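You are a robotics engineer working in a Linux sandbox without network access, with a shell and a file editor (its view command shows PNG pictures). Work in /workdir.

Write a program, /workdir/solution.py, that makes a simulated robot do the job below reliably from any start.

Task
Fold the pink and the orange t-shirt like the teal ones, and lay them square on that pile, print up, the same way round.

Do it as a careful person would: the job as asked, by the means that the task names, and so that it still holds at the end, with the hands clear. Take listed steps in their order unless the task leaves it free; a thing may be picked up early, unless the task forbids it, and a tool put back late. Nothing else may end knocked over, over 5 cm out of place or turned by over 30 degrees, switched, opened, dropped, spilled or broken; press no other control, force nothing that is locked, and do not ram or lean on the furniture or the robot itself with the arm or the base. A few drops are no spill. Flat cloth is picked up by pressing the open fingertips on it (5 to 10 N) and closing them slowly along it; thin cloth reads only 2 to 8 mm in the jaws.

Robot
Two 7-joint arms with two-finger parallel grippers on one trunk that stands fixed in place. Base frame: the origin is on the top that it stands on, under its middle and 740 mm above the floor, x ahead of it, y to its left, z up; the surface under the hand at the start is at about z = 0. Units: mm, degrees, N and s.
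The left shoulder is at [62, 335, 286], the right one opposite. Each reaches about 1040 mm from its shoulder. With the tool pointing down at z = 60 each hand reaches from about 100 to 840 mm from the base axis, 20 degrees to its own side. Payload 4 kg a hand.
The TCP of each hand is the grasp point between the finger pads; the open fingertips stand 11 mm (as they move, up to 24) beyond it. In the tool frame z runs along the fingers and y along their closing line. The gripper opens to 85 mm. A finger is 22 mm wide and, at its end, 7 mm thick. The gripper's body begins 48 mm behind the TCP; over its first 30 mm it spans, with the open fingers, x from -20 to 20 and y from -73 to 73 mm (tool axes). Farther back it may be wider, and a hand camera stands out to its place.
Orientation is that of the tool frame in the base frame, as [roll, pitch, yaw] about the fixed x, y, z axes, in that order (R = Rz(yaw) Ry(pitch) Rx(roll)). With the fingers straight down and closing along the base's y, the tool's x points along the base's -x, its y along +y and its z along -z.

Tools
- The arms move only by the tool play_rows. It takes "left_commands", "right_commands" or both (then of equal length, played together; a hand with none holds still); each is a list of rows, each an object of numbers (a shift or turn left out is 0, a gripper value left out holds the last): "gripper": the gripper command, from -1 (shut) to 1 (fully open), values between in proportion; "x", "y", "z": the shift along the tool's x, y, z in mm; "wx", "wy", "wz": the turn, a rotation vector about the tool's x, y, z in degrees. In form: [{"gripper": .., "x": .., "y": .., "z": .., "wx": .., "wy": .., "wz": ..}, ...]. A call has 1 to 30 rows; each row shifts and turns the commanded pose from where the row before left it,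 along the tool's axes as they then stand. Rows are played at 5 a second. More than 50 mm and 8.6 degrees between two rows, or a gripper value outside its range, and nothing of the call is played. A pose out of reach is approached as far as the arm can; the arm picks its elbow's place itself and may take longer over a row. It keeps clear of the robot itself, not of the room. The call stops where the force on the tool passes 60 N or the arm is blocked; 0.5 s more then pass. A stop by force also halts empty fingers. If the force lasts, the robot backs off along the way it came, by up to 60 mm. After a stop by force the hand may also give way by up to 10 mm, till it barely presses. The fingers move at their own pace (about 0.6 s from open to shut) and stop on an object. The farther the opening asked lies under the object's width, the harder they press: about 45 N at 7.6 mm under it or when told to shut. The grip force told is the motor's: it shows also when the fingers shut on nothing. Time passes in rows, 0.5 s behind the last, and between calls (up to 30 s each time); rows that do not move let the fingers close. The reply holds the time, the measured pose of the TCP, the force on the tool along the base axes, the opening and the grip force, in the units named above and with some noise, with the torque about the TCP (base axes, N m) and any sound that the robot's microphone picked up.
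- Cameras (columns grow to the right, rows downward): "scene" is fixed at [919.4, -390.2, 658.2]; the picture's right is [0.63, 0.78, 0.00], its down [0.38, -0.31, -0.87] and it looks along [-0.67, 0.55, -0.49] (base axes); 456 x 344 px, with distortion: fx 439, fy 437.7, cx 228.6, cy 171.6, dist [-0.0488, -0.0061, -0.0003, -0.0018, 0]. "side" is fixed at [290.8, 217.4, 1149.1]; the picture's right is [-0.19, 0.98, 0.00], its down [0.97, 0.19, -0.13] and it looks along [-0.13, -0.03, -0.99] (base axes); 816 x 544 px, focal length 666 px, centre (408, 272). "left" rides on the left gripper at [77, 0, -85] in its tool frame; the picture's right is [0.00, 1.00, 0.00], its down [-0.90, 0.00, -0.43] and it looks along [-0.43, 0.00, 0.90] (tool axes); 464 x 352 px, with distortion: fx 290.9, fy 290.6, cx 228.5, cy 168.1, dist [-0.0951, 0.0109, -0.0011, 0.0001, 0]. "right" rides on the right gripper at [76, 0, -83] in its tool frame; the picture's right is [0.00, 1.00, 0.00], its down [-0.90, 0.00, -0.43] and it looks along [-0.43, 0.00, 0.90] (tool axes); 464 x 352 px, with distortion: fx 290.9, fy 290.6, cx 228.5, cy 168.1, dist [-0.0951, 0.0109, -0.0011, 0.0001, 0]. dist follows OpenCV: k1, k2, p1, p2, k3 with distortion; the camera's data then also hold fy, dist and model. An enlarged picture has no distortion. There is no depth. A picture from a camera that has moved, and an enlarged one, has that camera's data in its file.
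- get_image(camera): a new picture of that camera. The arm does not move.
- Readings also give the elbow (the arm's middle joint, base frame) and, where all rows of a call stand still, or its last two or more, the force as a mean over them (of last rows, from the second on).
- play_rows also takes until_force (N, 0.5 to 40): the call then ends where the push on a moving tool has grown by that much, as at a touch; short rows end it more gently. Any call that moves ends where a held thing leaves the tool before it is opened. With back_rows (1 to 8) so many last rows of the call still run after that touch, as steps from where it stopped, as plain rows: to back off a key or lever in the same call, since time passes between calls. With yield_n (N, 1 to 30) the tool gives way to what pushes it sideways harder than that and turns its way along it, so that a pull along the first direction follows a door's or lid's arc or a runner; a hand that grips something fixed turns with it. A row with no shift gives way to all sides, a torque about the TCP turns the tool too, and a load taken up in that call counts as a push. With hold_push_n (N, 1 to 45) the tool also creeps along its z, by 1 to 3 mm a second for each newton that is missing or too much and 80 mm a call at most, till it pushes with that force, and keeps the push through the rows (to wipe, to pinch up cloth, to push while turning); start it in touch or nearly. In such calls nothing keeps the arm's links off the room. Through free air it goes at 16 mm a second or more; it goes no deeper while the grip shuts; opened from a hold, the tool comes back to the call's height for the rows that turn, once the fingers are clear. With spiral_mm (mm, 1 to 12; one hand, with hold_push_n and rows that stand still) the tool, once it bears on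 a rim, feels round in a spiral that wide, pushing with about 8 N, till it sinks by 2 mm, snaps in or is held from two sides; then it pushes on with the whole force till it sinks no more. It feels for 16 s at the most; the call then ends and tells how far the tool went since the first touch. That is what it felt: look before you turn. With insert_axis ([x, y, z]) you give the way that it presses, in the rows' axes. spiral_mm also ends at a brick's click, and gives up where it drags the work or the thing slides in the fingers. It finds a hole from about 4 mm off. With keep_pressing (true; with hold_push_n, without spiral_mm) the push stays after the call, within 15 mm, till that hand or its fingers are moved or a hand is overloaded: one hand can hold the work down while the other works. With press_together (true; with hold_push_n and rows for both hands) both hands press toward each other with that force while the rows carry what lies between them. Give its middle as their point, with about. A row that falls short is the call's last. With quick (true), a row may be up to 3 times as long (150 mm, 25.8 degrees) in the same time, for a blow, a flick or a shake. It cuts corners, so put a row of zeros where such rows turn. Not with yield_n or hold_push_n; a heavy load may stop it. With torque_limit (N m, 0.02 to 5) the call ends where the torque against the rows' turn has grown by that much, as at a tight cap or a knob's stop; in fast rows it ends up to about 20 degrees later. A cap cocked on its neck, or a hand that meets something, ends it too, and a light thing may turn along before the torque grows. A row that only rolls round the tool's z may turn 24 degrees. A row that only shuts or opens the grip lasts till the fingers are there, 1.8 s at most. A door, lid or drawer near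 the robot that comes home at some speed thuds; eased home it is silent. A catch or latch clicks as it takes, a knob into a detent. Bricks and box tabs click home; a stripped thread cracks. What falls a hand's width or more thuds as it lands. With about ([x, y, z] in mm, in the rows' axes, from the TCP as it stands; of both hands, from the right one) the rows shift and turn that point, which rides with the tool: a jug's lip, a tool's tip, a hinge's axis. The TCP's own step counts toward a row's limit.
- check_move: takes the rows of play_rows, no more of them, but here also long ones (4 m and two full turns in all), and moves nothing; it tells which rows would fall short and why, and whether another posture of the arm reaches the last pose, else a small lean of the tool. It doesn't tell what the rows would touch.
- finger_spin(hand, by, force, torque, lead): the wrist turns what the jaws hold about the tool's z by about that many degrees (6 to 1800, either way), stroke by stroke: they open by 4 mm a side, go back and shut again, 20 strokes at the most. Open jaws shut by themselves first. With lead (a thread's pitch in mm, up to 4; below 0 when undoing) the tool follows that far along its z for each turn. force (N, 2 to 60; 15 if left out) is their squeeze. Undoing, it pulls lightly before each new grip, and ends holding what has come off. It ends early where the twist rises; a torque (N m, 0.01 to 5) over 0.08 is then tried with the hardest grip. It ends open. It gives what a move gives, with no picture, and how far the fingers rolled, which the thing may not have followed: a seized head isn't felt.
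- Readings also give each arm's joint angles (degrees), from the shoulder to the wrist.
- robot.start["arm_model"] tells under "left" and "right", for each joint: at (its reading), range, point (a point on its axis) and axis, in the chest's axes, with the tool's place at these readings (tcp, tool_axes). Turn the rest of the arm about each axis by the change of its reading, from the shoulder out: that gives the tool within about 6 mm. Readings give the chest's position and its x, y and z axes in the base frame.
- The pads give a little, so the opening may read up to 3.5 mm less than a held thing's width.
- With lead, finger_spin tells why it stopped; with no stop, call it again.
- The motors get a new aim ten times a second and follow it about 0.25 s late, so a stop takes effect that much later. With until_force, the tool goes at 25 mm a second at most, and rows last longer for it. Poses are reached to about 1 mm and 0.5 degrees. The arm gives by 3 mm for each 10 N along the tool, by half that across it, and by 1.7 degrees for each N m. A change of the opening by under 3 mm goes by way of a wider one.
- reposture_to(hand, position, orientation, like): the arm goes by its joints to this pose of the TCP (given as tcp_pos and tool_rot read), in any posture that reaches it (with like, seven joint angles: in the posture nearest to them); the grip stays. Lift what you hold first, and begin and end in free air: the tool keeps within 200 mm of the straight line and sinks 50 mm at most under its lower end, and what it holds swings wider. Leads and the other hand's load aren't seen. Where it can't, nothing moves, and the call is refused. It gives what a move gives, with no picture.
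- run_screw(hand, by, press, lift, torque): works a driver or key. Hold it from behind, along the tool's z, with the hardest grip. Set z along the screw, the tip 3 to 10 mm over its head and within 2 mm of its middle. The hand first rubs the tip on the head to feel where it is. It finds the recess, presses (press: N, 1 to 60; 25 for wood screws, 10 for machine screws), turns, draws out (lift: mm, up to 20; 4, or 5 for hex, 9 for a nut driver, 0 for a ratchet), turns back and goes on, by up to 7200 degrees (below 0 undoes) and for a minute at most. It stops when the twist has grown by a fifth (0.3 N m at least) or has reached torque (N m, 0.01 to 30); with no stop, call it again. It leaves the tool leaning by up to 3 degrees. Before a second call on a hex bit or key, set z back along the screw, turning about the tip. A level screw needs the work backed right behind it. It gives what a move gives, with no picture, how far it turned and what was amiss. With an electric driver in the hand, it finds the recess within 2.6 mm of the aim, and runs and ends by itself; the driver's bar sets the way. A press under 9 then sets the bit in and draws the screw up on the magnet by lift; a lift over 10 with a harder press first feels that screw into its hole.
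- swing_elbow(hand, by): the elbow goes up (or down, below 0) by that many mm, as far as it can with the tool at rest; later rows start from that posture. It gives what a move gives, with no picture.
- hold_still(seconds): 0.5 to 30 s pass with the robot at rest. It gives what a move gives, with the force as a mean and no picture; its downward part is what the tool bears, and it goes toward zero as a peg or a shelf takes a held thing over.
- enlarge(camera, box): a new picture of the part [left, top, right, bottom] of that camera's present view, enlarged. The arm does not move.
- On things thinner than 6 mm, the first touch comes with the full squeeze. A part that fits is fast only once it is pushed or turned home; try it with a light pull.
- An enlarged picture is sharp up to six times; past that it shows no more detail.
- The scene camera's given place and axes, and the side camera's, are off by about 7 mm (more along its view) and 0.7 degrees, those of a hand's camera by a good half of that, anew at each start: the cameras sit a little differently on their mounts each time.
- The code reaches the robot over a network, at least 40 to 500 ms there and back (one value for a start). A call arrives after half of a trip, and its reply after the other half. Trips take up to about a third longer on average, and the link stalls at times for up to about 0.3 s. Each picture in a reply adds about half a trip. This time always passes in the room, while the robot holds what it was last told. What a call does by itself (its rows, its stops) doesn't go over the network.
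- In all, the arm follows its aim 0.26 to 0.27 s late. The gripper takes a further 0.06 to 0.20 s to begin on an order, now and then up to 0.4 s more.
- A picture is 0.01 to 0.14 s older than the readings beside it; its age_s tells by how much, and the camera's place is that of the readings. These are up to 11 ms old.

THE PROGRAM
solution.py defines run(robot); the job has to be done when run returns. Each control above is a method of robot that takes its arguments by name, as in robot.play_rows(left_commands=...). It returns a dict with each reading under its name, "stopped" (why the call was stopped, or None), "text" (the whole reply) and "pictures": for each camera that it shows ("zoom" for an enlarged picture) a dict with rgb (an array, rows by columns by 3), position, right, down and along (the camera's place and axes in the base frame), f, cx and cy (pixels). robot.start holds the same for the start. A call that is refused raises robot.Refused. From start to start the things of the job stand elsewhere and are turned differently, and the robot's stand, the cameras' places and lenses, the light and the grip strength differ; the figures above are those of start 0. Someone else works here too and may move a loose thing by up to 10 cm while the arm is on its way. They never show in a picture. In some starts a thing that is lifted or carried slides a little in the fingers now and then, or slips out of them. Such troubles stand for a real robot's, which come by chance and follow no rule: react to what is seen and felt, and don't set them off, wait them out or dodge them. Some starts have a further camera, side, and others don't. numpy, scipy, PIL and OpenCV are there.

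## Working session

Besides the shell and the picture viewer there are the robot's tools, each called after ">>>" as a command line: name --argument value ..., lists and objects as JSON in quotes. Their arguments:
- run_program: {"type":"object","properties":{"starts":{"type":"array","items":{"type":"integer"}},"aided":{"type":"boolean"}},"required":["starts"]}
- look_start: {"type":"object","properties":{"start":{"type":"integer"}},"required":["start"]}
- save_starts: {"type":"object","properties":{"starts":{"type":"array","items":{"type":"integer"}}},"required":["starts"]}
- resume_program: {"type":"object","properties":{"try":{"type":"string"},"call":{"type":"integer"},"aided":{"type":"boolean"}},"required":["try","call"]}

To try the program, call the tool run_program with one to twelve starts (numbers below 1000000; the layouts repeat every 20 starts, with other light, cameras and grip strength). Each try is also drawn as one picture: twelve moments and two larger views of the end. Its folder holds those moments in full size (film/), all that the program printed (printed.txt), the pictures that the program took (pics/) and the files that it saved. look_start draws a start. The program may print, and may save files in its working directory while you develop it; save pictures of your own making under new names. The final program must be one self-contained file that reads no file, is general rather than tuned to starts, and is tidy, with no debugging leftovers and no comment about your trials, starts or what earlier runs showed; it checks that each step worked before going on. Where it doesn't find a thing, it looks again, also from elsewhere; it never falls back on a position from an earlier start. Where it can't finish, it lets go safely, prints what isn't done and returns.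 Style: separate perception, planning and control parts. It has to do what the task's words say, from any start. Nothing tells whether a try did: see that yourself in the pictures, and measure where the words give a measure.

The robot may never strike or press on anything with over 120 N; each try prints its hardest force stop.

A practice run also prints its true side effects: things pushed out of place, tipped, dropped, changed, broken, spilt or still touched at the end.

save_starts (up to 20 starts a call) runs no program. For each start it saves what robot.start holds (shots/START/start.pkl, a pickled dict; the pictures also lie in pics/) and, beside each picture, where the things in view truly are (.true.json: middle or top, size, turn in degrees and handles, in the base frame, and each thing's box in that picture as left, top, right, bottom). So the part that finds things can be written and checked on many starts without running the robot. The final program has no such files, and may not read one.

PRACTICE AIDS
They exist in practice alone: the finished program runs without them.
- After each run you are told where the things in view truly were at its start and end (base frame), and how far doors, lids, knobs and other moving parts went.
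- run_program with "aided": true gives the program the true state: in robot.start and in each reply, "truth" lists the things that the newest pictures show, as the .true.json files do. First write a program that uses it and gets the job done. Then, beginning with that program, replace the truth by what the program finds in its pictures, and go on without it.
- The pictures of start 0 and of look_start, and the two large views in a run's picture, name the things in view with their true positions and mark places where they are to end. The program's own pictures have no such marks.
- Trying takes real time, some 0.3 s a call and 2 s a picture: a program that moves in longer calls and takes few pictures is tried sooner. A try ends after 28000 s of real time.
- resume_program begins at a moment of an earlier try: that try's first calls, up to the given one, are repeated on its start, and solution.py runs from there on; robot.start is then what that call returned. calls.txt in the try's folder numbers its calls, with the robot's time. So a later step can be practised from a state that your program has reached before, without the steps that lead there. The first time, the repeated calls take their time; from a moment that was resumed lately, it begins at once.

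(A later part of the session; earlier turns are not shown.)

View /workdir/v/side0.png

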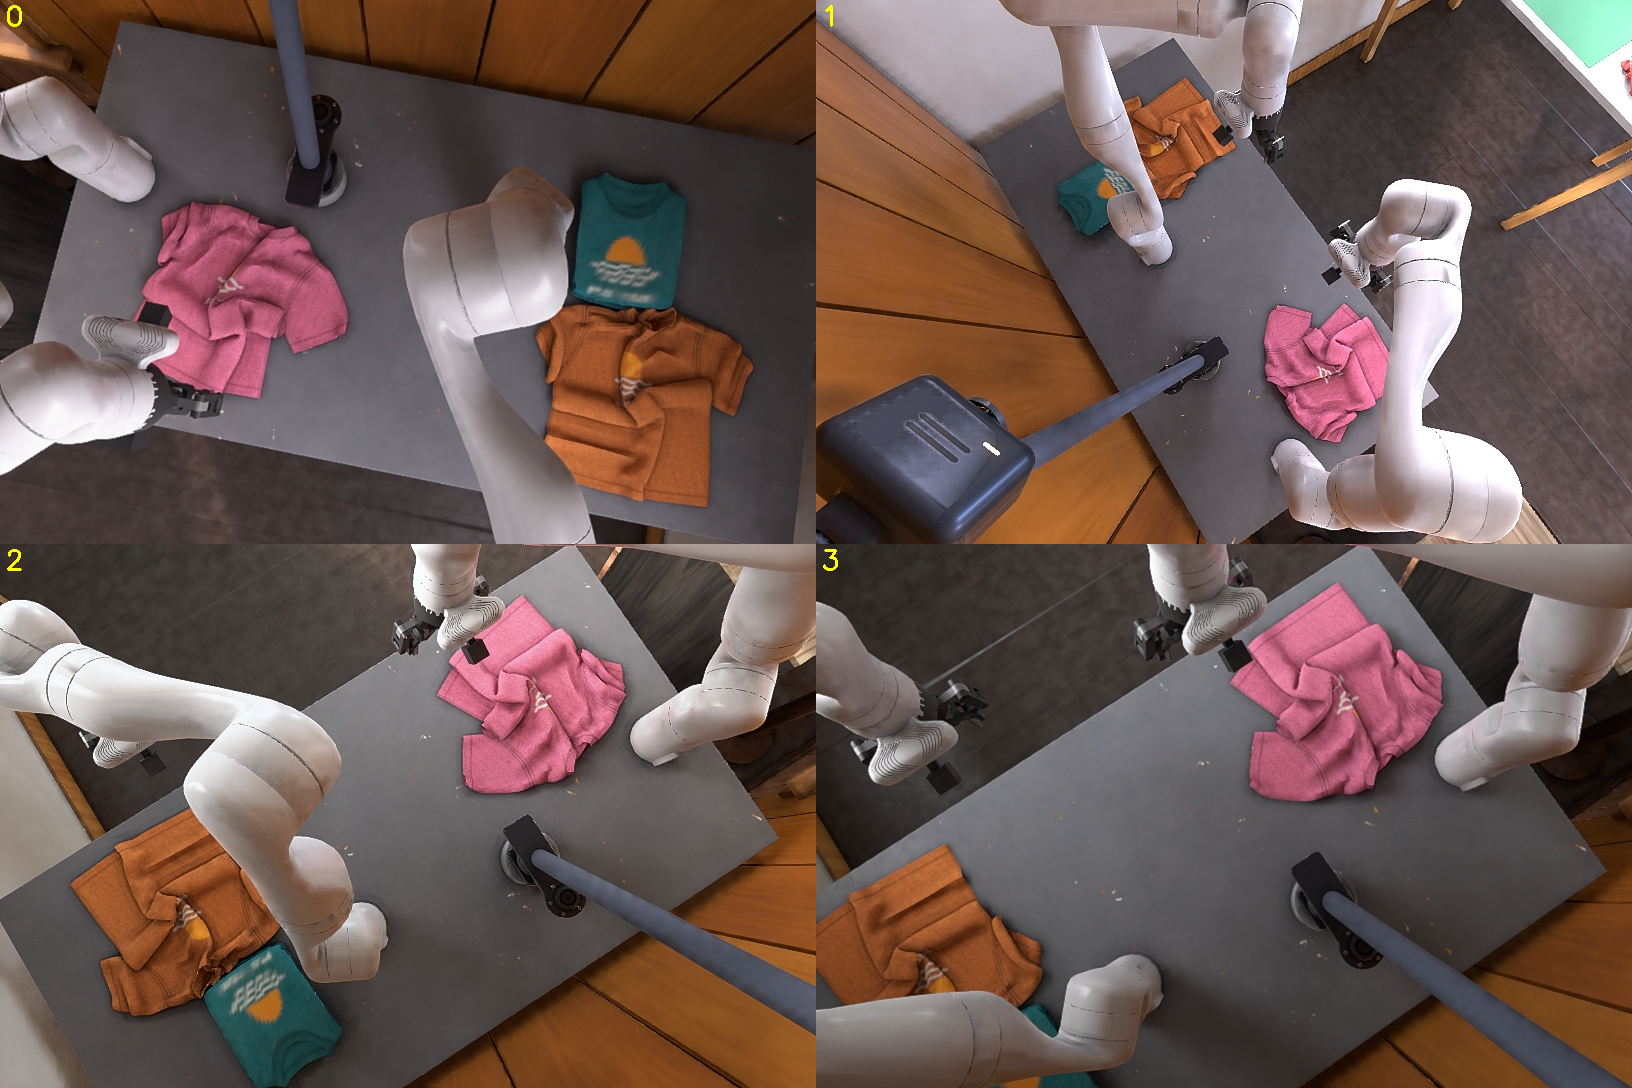

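View /workdir/v/side1.png

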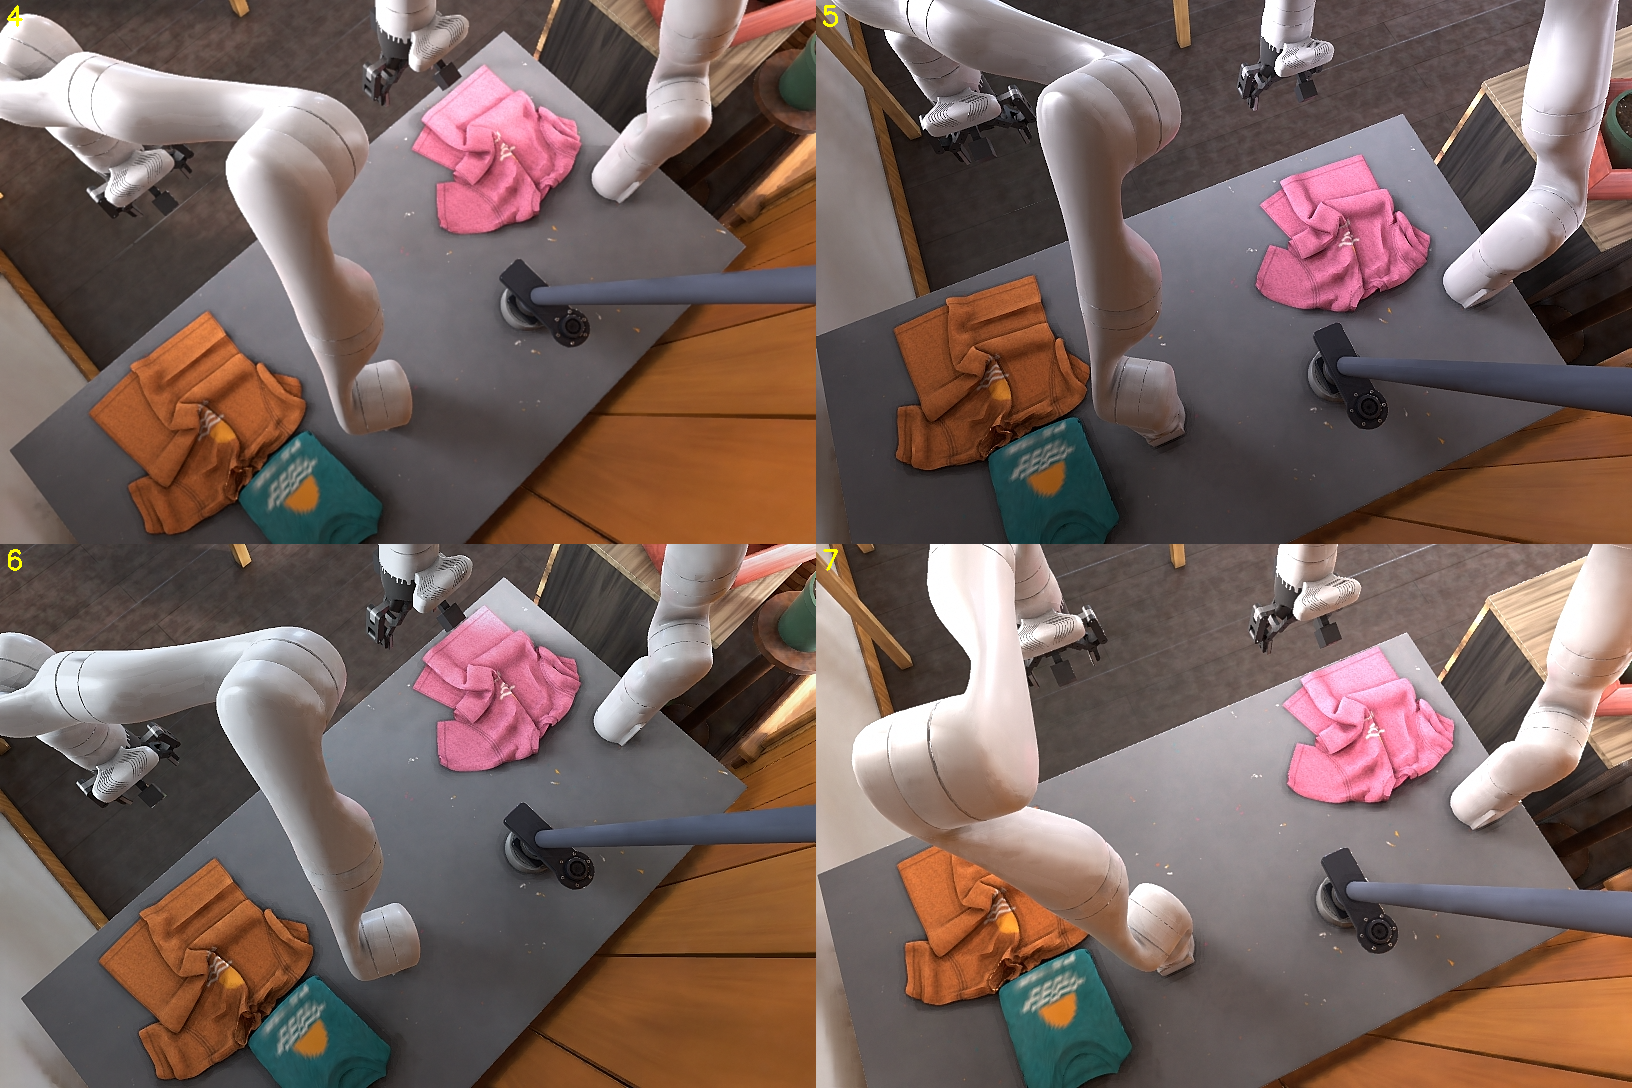

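View /workdir/v/scene.png

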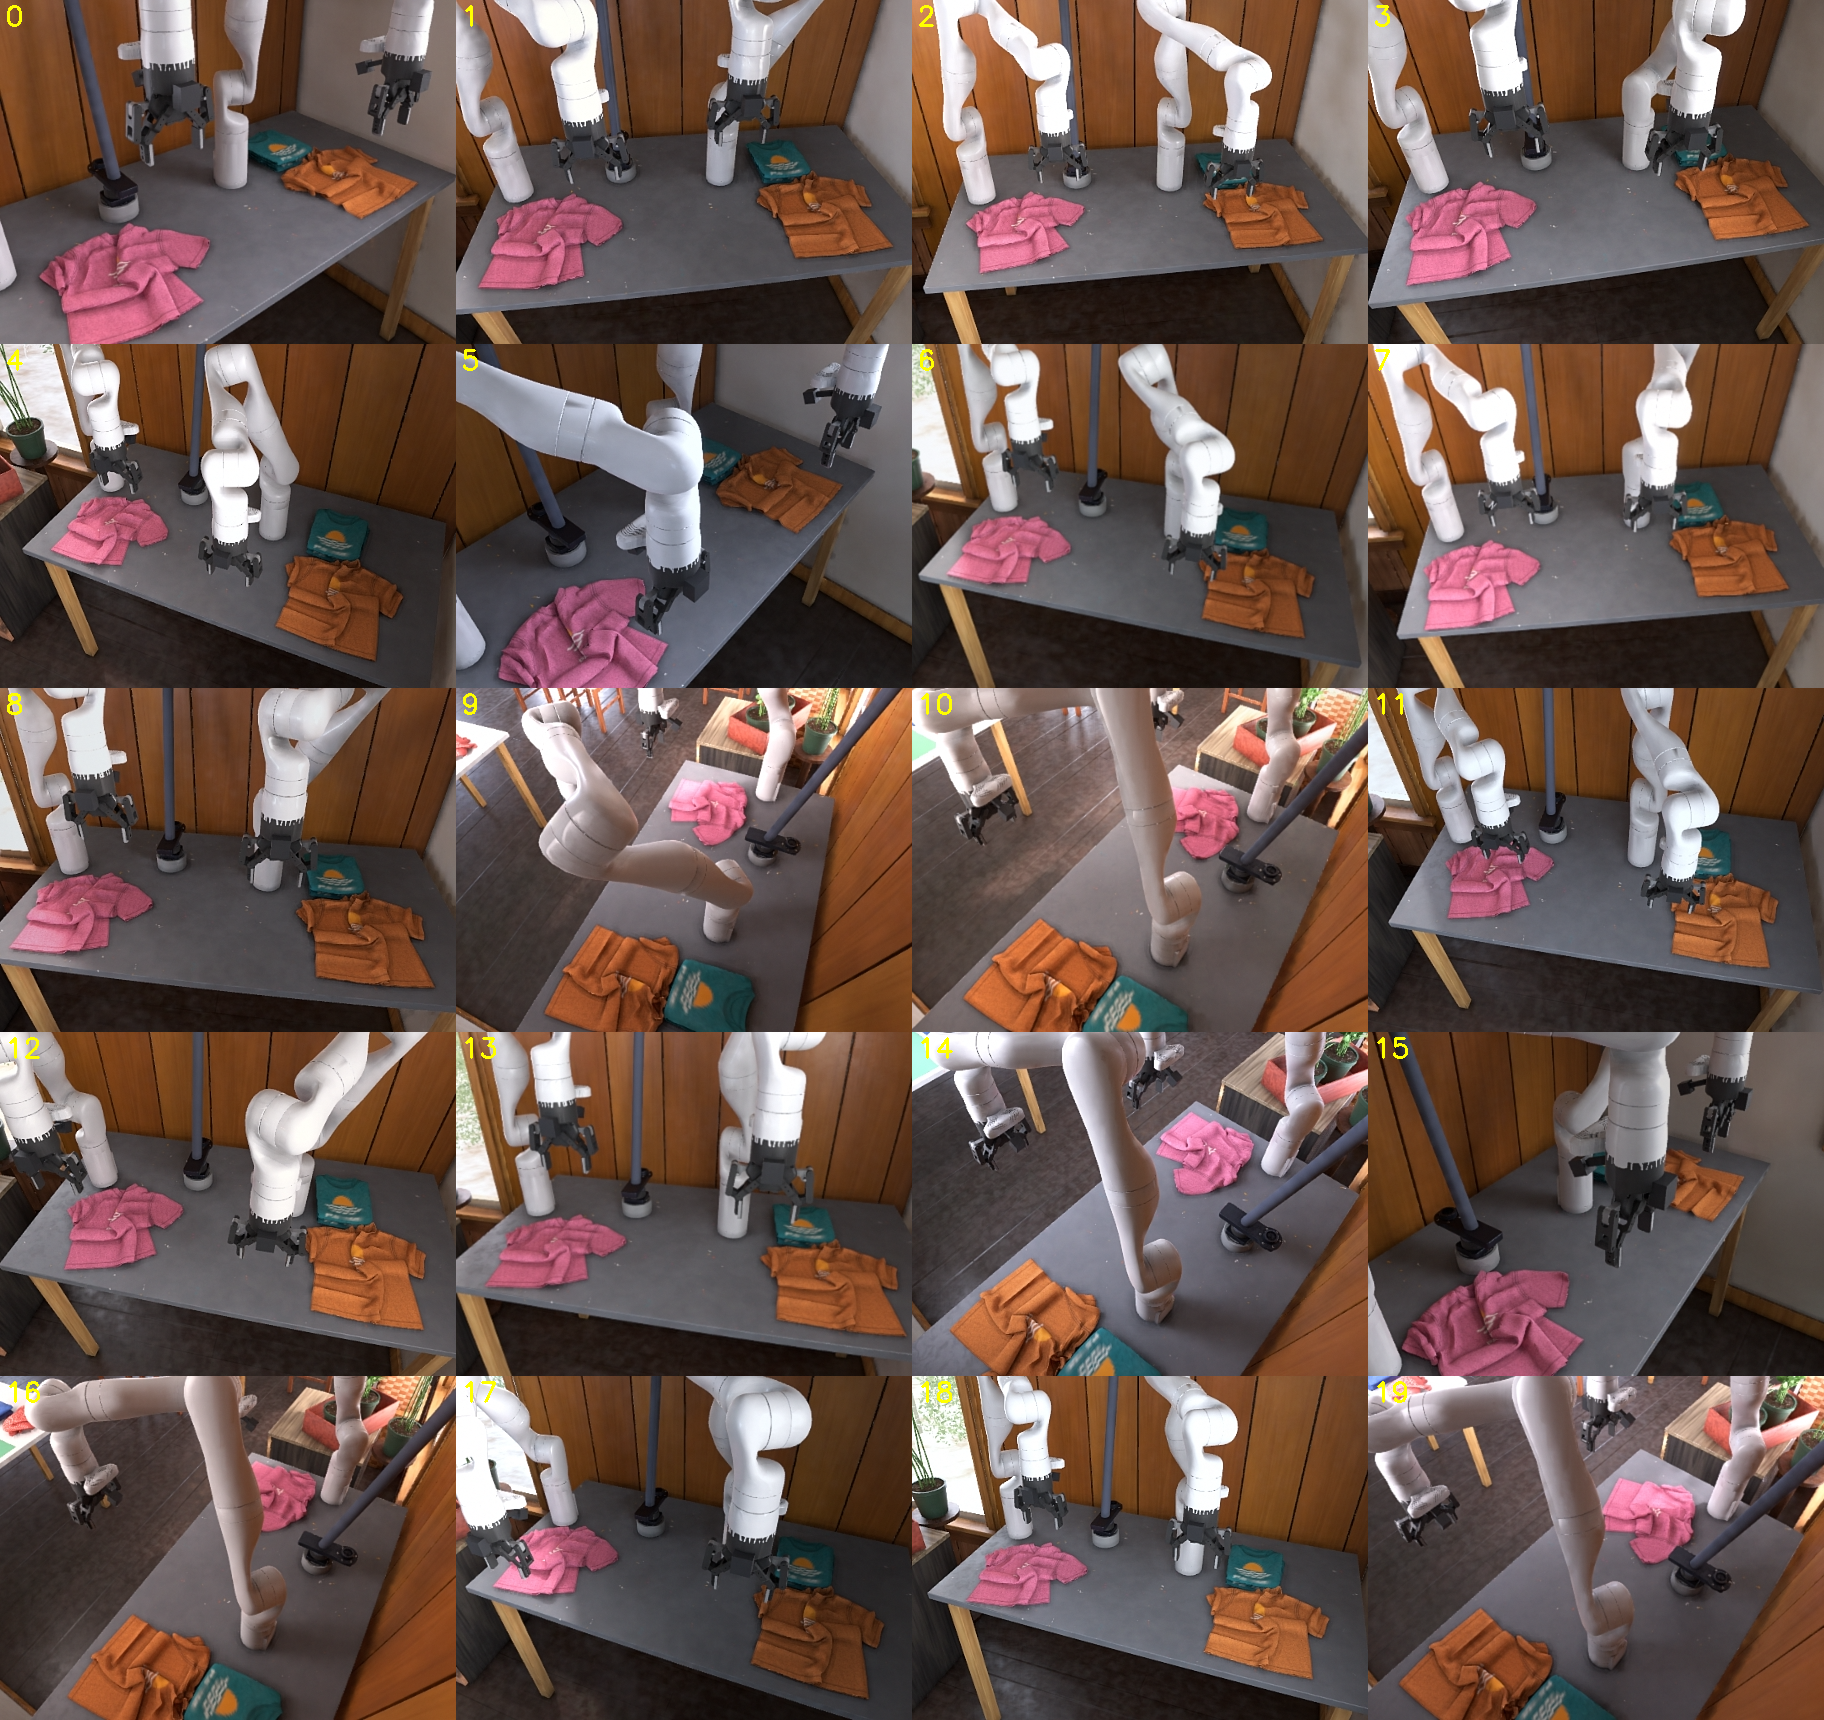

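```bash
cd /workdir; cat > tools.py <<'EOF'
import numpy as np, cv2, pickle, json
def project(p, P):
    P=np.asarray(P,float)
    d=P-np.asarray(p['position'])
    z=d@np.asarray(p['along']); x=d@np.asarray(p['right'])/z; y=d@np.asarray(p['down'])/z
    r2=x*x+y*y
    if 'dist' in p:
        k1,k2,p1,p2,k3=p['dist']
        k=1+k1*r2+k2*r2*r2+k3*r2**3
        x,y=x*k+2*p1*x*y+p2*(r2+2*x*x), y*k+p1*(r2+2*y*y)+2*p2*x*y
    u=p['f']*x+p['cx']; v=p.get('fy',p['f'])*y+p['cy']
    bad=(z<=0)|(r2>2.0)
    return np.stack([np.where(bad,-1e4,u),np.where(bad,-1e4,v)],-1)
def ortho(p, x0=-200,x1=520,y0=-480,y1=950,res=1.0,z=0,grid=True):
    # rows = x (down), cols = y (right)
    X,Y=np.meshgrid(np.arange(x0,x1,res),np.arange(y0,y1,res),indexing='ij')
    uv=project(p,np.stack([X,Y,np.full_like(X,z)],-1)).astype(np.float32)
    im=cv2.remap(np.ascontiguousarray(p['rgb'][:,:,::-1]),uv[...,0],uv[...,1],cv2.INTER_CUBIC)
    if grid: drawgrid(im,x0,x1,y0,y1,res)
    return im
def drawgrid(im,x0,x1,y0,y1,res,step=100):
    for x in range(int(np.ceil(x0/step))*step,int(x1),step):
        for y in range(int(np.ceil(y0/step))*step,int(y1),step):
            cv2.drawMarker(im,(int((y-y0)/res),int((x-x0)/res)),(255,255,255),cv2.MARKER_CROSS,7,1)
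        cv2.putText(im,str(x),(2,int((x-x0)/res)+4),0,0.4,(0,255,255),1)
    for y in range(int(np.ceil(y0/step))*step,int(y1),step):
        cv2.putText(im,str(y),(int((y-y0)/res)-12,12),0,0.4,(0,255,255),1)
def loadpic(path):
    p=json.load(open(path.replace('.png','.json'))); p['rgb']=cv2.imread(path)[:,:,::-1].copy(); return p
def start(i): return pickle.load(open(f'/workdir/shots/{i}/start.pkl','rb'))
EOF
python3 -c "
from tools import *
cv2.imwrite('v/o.png',np.vstack([ortho(start(i)['pictures']['side']) for i in (0,6)]))
cv2.imwrite('v/o2.png',np.vstack([ortho(start(i)['pictures']['side']) for i in (12,14)]))
"
```

```text
(no output)
```

View /workdir/v/o.png

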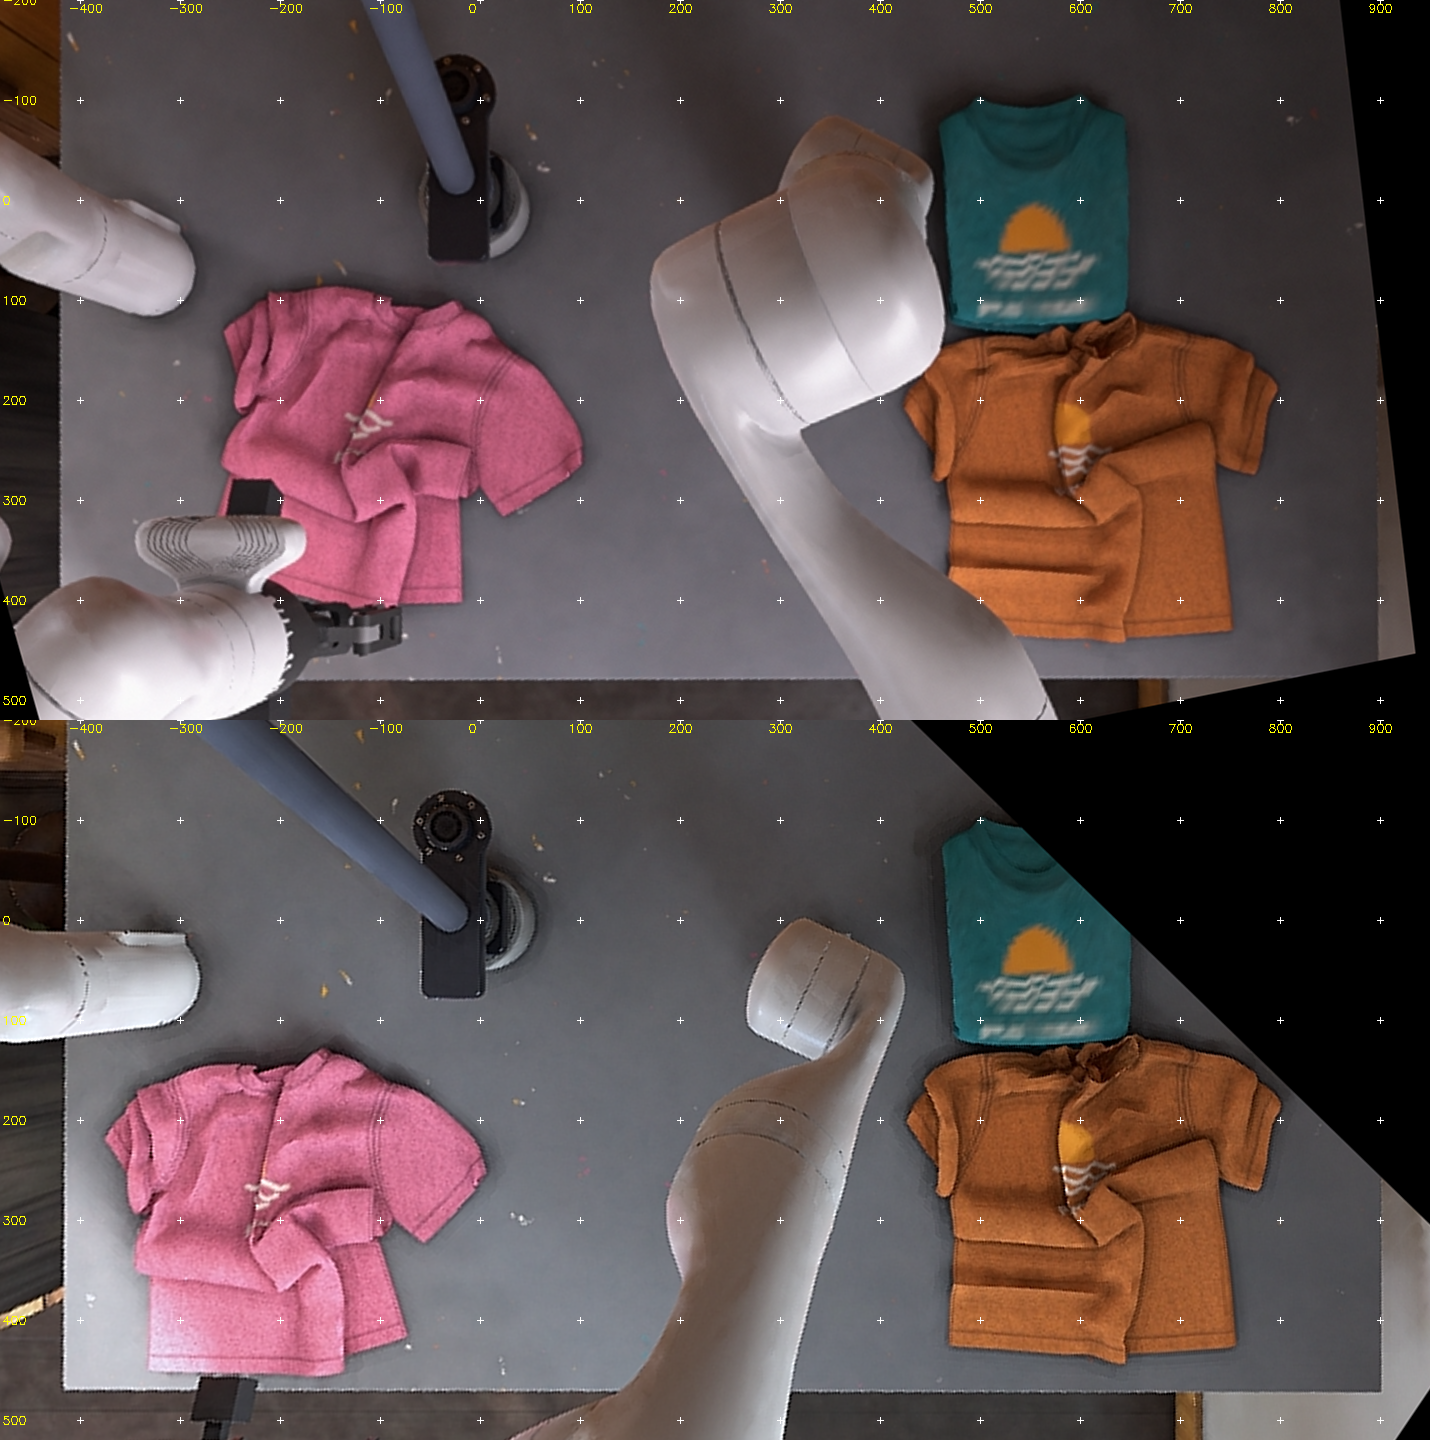

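>>> look_start --start 12

```text
time_s: 0.0
left_tcp_pos: [466.8, 279.1, 262.3]
left_tool_rot: [180.0, 0.1, -179.9]
left_force: [-0.2, 0.2, -0.1]
left_moment: [0.01, 0.02, 0.02]
left_grip_width: 85.3
left_grasp_force: 0.0
left_joint angles: [-34.5, 28.3, -62.3, 94.3, 26.0, 73.3, 147.2]
left_elbow: [214.0, 446.7, 658.3]
right_tcp_pos: [424.5, -177.2, 325.6]
right_tool_rot: [179.9, 0.1, -180.0]
right_force: [0.1, -0.4, -0.1]
right_moment: [0.0, 0.03, 0.03]
right_grip_width: 85.1
right_grasp_force: 0.1
right_joint angles: [-12.0, 17.1, -46.4, 88.4, 12.5, 79.7, 144.7]
right_elbow: [176.4, -361.7, 690.2]
chest position: [0.1, 0.1, 285.6]
chest axes: [[1.0, 0.0004, 0.0], [-0.0004, 1.0, 0.0], [0.0, 0.0, 1.0]]
pictures: runs/002_start12/pics/000_scene.png, runs/002_start12/pics/000_right.png, runs/002_start12/pics/000_left.png, runs/002_start12/pics/000_side.png
```

View /workdir/runs/002_start12/pics/000_side.png

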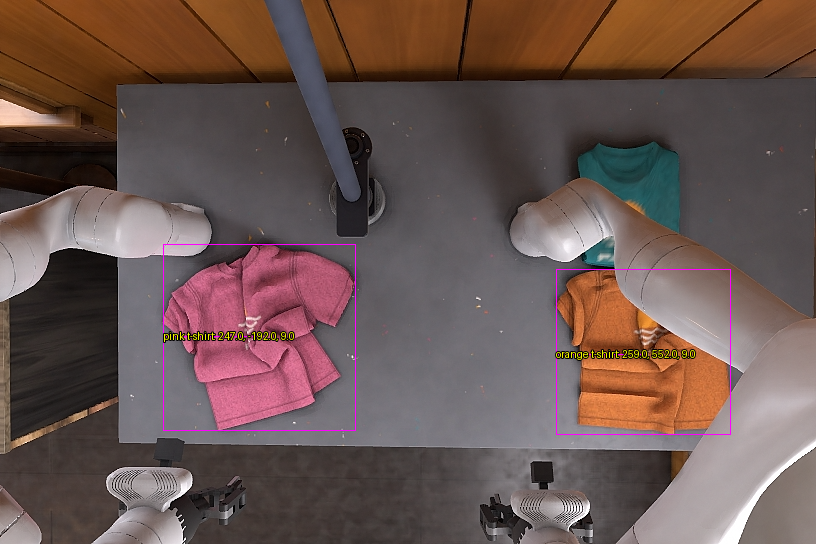

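View /workdir/v/o2.png

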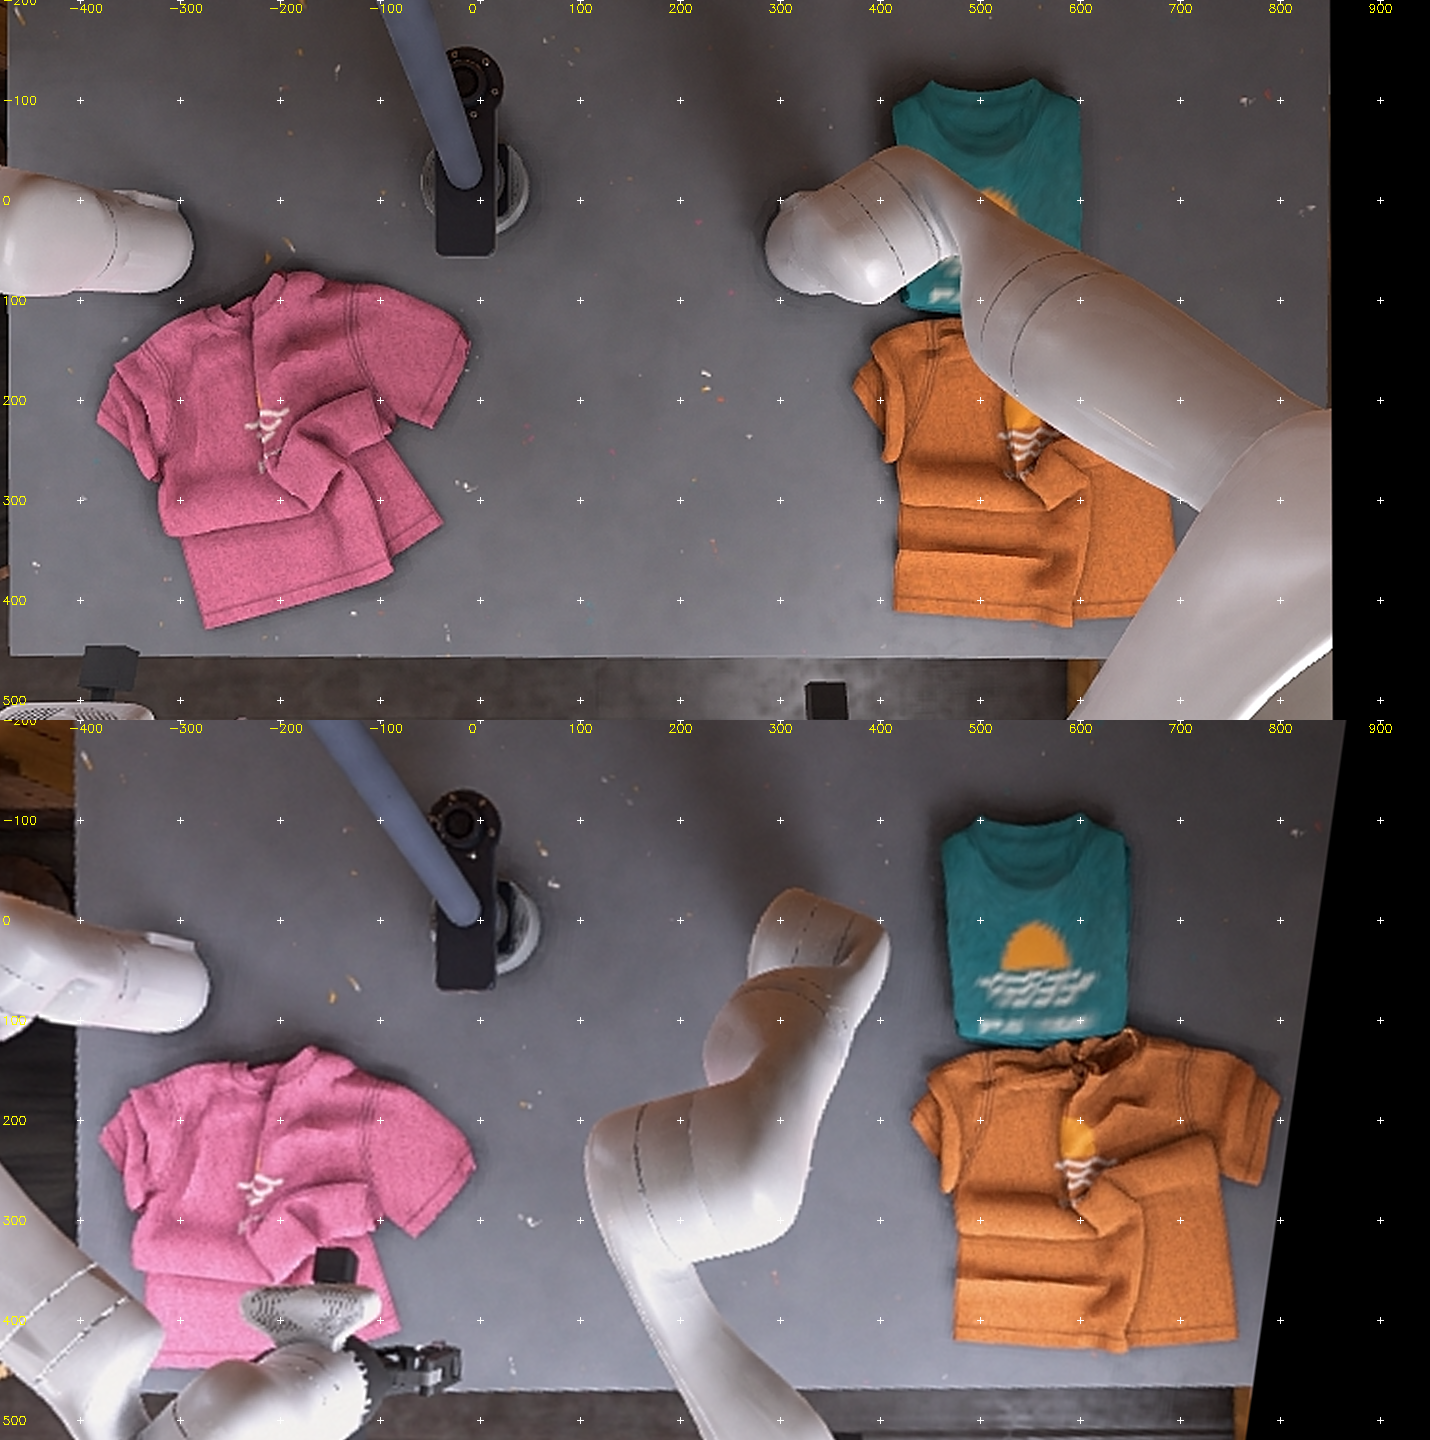

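```bash
cd /workdir; cat > lib0.py <<'EOF'
import numpy as np, time, cv2, pickle
from scipy.spatial.transform import Rotation as Rot

def down(yaw, tilt=0.0, tiltdir=0.0):
    """tool pointing down, tool x at heading yaw; fingers leaning by tilt toward heading tiltdir"""
    a=np.radians(yaw); x=np.array([np.cos(a),np.sin(a),0]); z=np.array([0,0,-1.0])
    R=np.stack([x,np.cross(z,x),z],1)
    b=np.radians(tiltdir); ax=np.cross(z,[np.cos(b),np.sin(b),0])
    return Rot.from_rotvec(ax*np.radians(tilt)).as_matrix()@R

class Bot:
    def __init__(s, robot):
        s.r=robot; s.last=dict(robot.start); s.t0=time.time(); s.n=0
    def upd(s,rep):
        s.last.update({k:v for k,v in rep.items()}); return rep
    def pose(s,h):
        return np.array(s.last[h+'_tcp_pos'],float), Rot.from_euler('xyz',s.last[h+'_tool_rot'],degrees=True).as_matrix()
    def rows(s,h,poses):
        p,R=s.pose(h); out=[]
        for q,Q,*g in poses:
            d=R.T@(q-p); w=Rot.from_matrix(R.T@Q).as_rotvec(degrees=True)
            row=dict(x=d[0],y=d[1],z=d[2],wx=w[0],wy=w[1],wz=w[2])
            if g and g[0] is not None: row['gripper']=g[0]
            out.append({k:float(v) for k,v in row.items()}); p,R=q,Q
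        return out
    def path(s,ways,step=45,astep=8,**kw):
        """ways: {hand:[(pos,R,grip),...]} equal length"""
        cur={h:s.pose(h) for h in ways}; seq={h:[] for h in ways}
        for i in range(len(next(iter(ways.values())))):
            n=1; tg={}
            for h in ways:
                w=ways[h][i]; q=np.array(w[0],float) if w[0] is not None else cur[h][0]; Q=w[1] if len(w)>1 and w[1] is not None else cur[h][1]
                rv=Rot.from_matrix(cur[h][1].T@Q).as_rotvec()
                n=max(n,int(np.ceil(np.linalg.norm(q-cur[h][0])/step)),int(np.ceil(np.degrees(np.linalg.norm(rv))/astep)))
                tg[h]=(q,Q,rv,w[2] if len(w)>2 else None)
            for h in ways:
                q,Q,rv,g=tg[h]
                for k in range(1,n+1):
                    seq[h].append((cur[h][0]+(q-cur[h][0])*k/n,cur[h][1]@Rot.from_rotvec(rv*k/n).as_matrix(),g))
                cur[h]=(q,Q)
        N=len(next(iter(seq.values())))
        for a in range(0,N,30):
            rep=s.upd(s.r.play_rows(**{h+'_commands':s.rows(h,seq[h][a:a+30]) for h in ways},**kw))
            if rep['stopped']: print('STOP',rep['stopped']); break
        return rep
    def go(s,step=45,astep=8,kw={},**t):
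        return s.path({h:[v] for h,v in t.items()},step,astep,**kw)
    def repost(s,h,p,R,like=None):
        kw={} if like is None else dict(like=list(map(float,like)))
        return s.upd(s.r.reposture_to(hand=h,position=list(map(float,p)),orientation=list(map(float,Rot.from_matrix(R).as_euler('xyz',degrees=True))),**kw))
    def show(s,tag=''):
        l=s.last
        print(f"[{tag}] t={l['time_s']} real={time.time()-s.t0:.0f}")
        for h in('left','right'):
            print('   ',h,l[h+'_tcp_pos'],l[h+'_tool_rot'],'F',l[h+'_force'],'w',l[h+'_grip_width'],l[h+'_grasp_force'],'q',l[h+'_joint angles'])
    def pic(s,c):
        rep=s.r.get_image(camera=c); return rep['pictures'][c]
    def zoom(s,c,box):
        return s.r.enlarge(camera=c,box=list(map(int,box)))['pictures']['zoom']
EOF
cat > e.py <<'EOF'
def run(robot):
    import os
    print(os.getcwd(), os.listdir('.'), os.path.exists('/workdir/lib0.py'), os.cpu_count())
    b=Bot(robot); b.show('start')
    rep=b.go(left=([420,500,330],down(180))); b.show('moved'); print(rep['text']); print(rep.keys(), rep['pictures'].keys())
    try:
        rep=b.repost('left',[380,560,330],down(40)); b.show('repost'); print(rep['text'])
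    except Exception as e: print(e)
    b.pic('left'); b.show('pic')
    b.go(left=([250,600,250],down(0,15,180))); b.show('look')
    b.pic('left'); z=b.zoom('left',[100,50,364,250]); print({k:(v.shape if k=='rgb' else v) for k,v in z.items()})
    for tgt in ([110,555,60],[0,555,60],[-100,555,60],[110,480,60]):
        print(tgt, robot.check_move(left_commands=b.rows('left',[(np.array(tgt,float),down(0))]))['text'])
    b.go(left=([260,600,130],down(0,35,180))); b.show('look')
    b.pic('left'); z=b.zoom('left',[100,50,364,250])
    z=b.zoom('side',[540,150,720,330])
    z=b.zoom('scene',[230,110,330,190])
    b.show('end')
EOF
cat lib0.py e.py > solution.py
```

```text
(no output)
```

>>> run_program --starts '[0]'

```text
start 0: the program ran to its end; ended at 17 s after 15 calls; force stops 0; side effects: none; picture: runs/003_start0/film.png
truly, at the start (base frame, mm): pink t-shirt middle [233.0, -104.0, 9.0]; orange t-shirt middle [260.0, 602.0, 9.0]
truly, at the end (base frame, mm): pink t-shirt middle [233.0, -104.0, 9.0]; orange t-shirt middle [260.0, 602.0, 9.0]; folded teal t-shirt middle [9.0, 545.0, 31.0], turned 91.0 degrees; folded teal t-shirt middle [10.0, 553.0, 10.0], turned 89.0 degrees
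-0.2] w 85.2 0.0 q [33.9, 15.1, -10.1, 82.3, 2.6, 82.8, 136.0]
time_s: 10.5
left_tcp_pos: [380.8, 559.7, 329.7]
left_tool_rot: [-179.9, 0.0, 39.9]
left_force: [0.8, -0.2, 0.0]
left_moment: [0.02, -0.01, 0.01]
left_grip_width: 85.2
left_grasp_force: 0.0
left_joint angles: [-55.2, 13.4, -24.9, 88.3, 5.8, 79.5, -10.1]
left_elbow: [110.7, 411.8, 697.0]
right_tcp_pos: [372.5, -52.6, 344.0]
right_tool_rot: [180.0, 0.0, -180.0]
right_force: [0.4, 0.0, -0.2]
right_moment: [0.01, 0.02, -0.02]
right_grip_width: 85.2
right_grasp_force: 0.0
right_joint angles: [33.9, 15.1, -10.1, 82.3, 2.6, 82.8, 136.0]
right_elbow: [153.0, -274.5, 690.5]
chest position: [-0.1, -0.0, 286.0]
chest axes: [[1.0, 0.0, 0.0], [0.0, 1.0, 0.0], [0.0, 0.0, 1.0]]
[pic] t=10.5 real=13
    left [380.8, 559.7, 329.7] [-179.9, 0.0, 39.9] F [0.8, -0.2, 0.0] w 85.2 0.0 q [-55.2, 13.4, -24.9, 88.3, 5.8, 79.5, -10.1]
    right [372.5, -52.6, 344.0] [180.0, 0.0, -180.0] F [0.4, 0.0, -0.2] w 85.2 0.0 q [33.9, 15.1, -10.1, 82.3, 2.6, 82.8, 136.0]
[look] t=12.8 real=15
    left [250.0, 601.2, 250.2] [179.9, 14.8, -0.1] F [-0.1, 0.1, -0.2] w 85.2 0.1 q [-67.3, 16.4, -27.9, 102.4, 17.5, 75.4, 33.5]
    right [372.5, -52.6, 344.1] [180.0, 0.0, -180.0] F [0.3, 1.3, 0.7] w 85.2 0.1 q [33.9, 15.0, -10.1, 82.4, 2.6, 82.8, 136.0]
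{'position': array([347. , 601.2, 312.9]), 'right': array([ 0.e+00, -1.e+00,  5.e-04]), 'down': array([-7.627e-01,  4.000e-04,  6.468e-01]), 'along': array([-6.468e-01, -3.000e-04, -7.627e-01]), 'f': 493.2, 'cx': 225.5, 'cy': 209.3, 'age_s': 0.046, 'rgb': (354, 464, 3)}
[110, 555, 60] every row is in reach
[0, 555, 60] every row is in reach
[-100, 555, 60] every row is in reach
[110, 480, 60] left hand would fall short: row 1 (row 1: joint 4 at its end (1 is at the shoulder); short by 60.0 mm and 3.0 degrees; no clear posture reaches the last pose from here; it does with the tool turned by [-15.0, 0.0, 0.0] degrees about the base axes)
[look] t=15.8 real=21
    left [259.7, 599.2, 129.0] [180.0, 35.1, 0.2] F [0.0, -0.3, -0.9] w 85.2 0.1 q [-50.3, 40.1, -22.3, 100.5, 30.8, 77.5, 12.0]
    right [372.5, -52.6, 344.1] [180.0, 0.1, -180.0] F [-0.3, -0.4, -0.1] w 85.2 0.1 q [33.9, 15.0, -10.2, 82.4, 2.7, 82.8, 136.0]
[end] t=15.8 real=26
    left [259.7, 599.2, 129.0] [180.0, 35.1, 0.2] F [0.0, -0.3, -0.9] w 85.2 0.1 q [-50.3, 40.1, -22.3, 100.5, 30.8, 77.5, 12.0]
    right [372.5, -52.6, 344.1] [180.0, 0.1, -180.0] F [-0.3, -0.4, -0.1] w 85.2 0.1 q [33.9, 15.0, -10.2, 82.4, 2.7, 82.8, 136.0]
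```

```bash
cd /workdir; head -30 runs/003_start0/printed.txt | cut -c1-250; ls -R runs/003_start0; cat runs/003_start0/calls.txt | cut -c1-200; cat > mont.py <<'EOF'
import sys,cv2,numpy as np
def mont(ims,cols,out,scale=1.0):
    h=max(i.shape[0] for i in ims); w=max(i.shape[1] for i in ims)
    rows=(len(ims)+cols-1)//cols
    M=np.zeros((rows*h,cols*w,3),np.uint8)
    for k,i in enumerate(ims):
        M[k//cols*h:k//cols*h+i.shape[0],k%cols*w:k%cols*w+i.shape[1]]=i
    if scale!=1: M=cv2.resize(M,None,fx=scale,fy=scale,interpolation=cv2.INTER_AREA)
    cv2.imwrite(out,M)
if __name__=='__main__':
    ims=[]
    for f in sys.argv[3:]:
        i=cv2.imread(f); cv2.putText(i,f.split('/')[-1][:-4],(3,14),0,0.5,(0,255,255),1); ims.append(i)
    mont(ims,int(sys.argv[1]),'/workdir/v/m.png',float(sys.argv[2]))
EOF
python3 mont.py 3 1 $(ls runs/003_start0/pics/*.png | grep -v 000_)
```

```text
/workdir/runs/003_start0 ['.link', 'solution.py', 'printed.txt', 'pics'] True 2
[start] t=0.0 real=0
    left [493.2, 387.2, 311.0] [180.0, 0.0, -180.0] F [0.5, -0.1, 0.2] w 85.2 0.1 q [27.4, 22.3, 51.8, 85.4, -17.6, 80.7, -154.8]
    right [372.5, -52.6, 344.0] [180.0, 0.0, -180.0] F [0.1, 0.4, -0.5] w 85.2 0.1 q [33.9, 15.1, -10.1, 82.3, 2.6, 82.8, 136.0]
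[moved] t=2.3 real=3
    left [421.6, 501.0, 330.1] [180.0, 0.0, -180.0] F [0.3, 0.1, 0.4] w 85.2 0.0 q [15.7, 16.3, 55.1, 89.4, -13.5, 81.4, -139.6]
    right [372.5, -52.6, 343.9] [180.0, 0.0, -180.0] F [0.7, 0.7, -0.3] w 85.2 0.1 q [33.9, 15.1, -10.1, 82.3, 2.6, 82.8, 136.0]
time_s: 2.3
left_tcp_pos: [421.6, 501.0, 330.1]
left_tool_rot: [180.0, 0.0, -180.0]
left_force: [0.3, 0.1, 0.4]
left_moment: [-0.02, -0.02, 0.01]
left_grip_width: 85.2
left_grasp_force: 0.0
left_joint angles: [15.7, 16.3, 55.1, 89.4, -13.5, 81.4, -139.6]
left_elbow: [181.4, 307.2, 689.3]
right_tcp_pos: [372.5, -52.6, 343.9]
right_tool_rot: [180.0, 0.0, -180.0]
right_force: [0.7, 0.7, -0.3]
right_moment: [-0.01, 0.04, 0.0]
right_grip_width: 85.2
right_grasp_force: 0.1
right_joint angles: [33.9, 15.1, -10.1, 82.3, 2.6, 82.8, 136.0]
right_elbow: [153.0, -274.5, 690.5]
left joints allow a turn about the tool's z of: [330.0, -80.0]
chest position: [-0.1, -0.0, 286.0]
chest axes: [[1.0, 0.0, 0.0], [0.0, 1.0, 0.0], [0.0, 0.0, 1.0]]
dict_keys(['stopped', 'text', 'time_s', 'left_tcp_pos', 'left_tool_rot', 'left_force', 'left_moment', 'left_grip_width', 'left_grasp_force', 'left_joint angles', 'left_elbow', 'right_tcp_pos', 'right_tool_rot', 'right_force', 'right_moment', 'right_g
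[repost] t=10.5 real=11
    left [380.8, 559.7, 329.7] [-179.9, 0.0, 39.9] F [0.8, -0.2, 0.0] w 85.2 0.0 q [-55.2, 13.4, -24.9, 88.3, 5.8, 79.5, -10.1]
runs/003_start0:
calls.txt
film
film.png
pics
printed.txt
solution.py

runs/003_start0/film:
00_0s.png
01_0s.png
02_11s.png
03_11s.png
04_11s.png
05_11s.png
06_16s.png
07_16s.png
08_16s.png
09_16s.png
10_17s.png
11_17s.png

runs/003_start0/pics:
000_left.json
000_left.png
000_right.json
000_right.png
000_scene.json
000_scene.png
000_side.json
000_side.png
004_left.json
004_left.png
006_left.json
006_left.png
007_zoom.json
007_zoom.png
014_left.json
014_left.png
015_zoom.json
015_zoom.png
016_zoom.json
016_zoom.png
017_zoom.json
017_zoom.png
1 2.3 s play_rows
2 10.5 s reposture_to
3 10.7 s get_image
4 12.8 s play_rows
5 13.1 s get_image
6 13.4 s enlarge
7 13.8 s check_move
8 14.0 s check_move
9 14.2 s check_move
10 14.5 s check_move
11 15.8 s play_rows
12 16.0 s get_image
13 16.4 s enlarge
14 16.7 s enlarge
15 17.1 s enlarge
```

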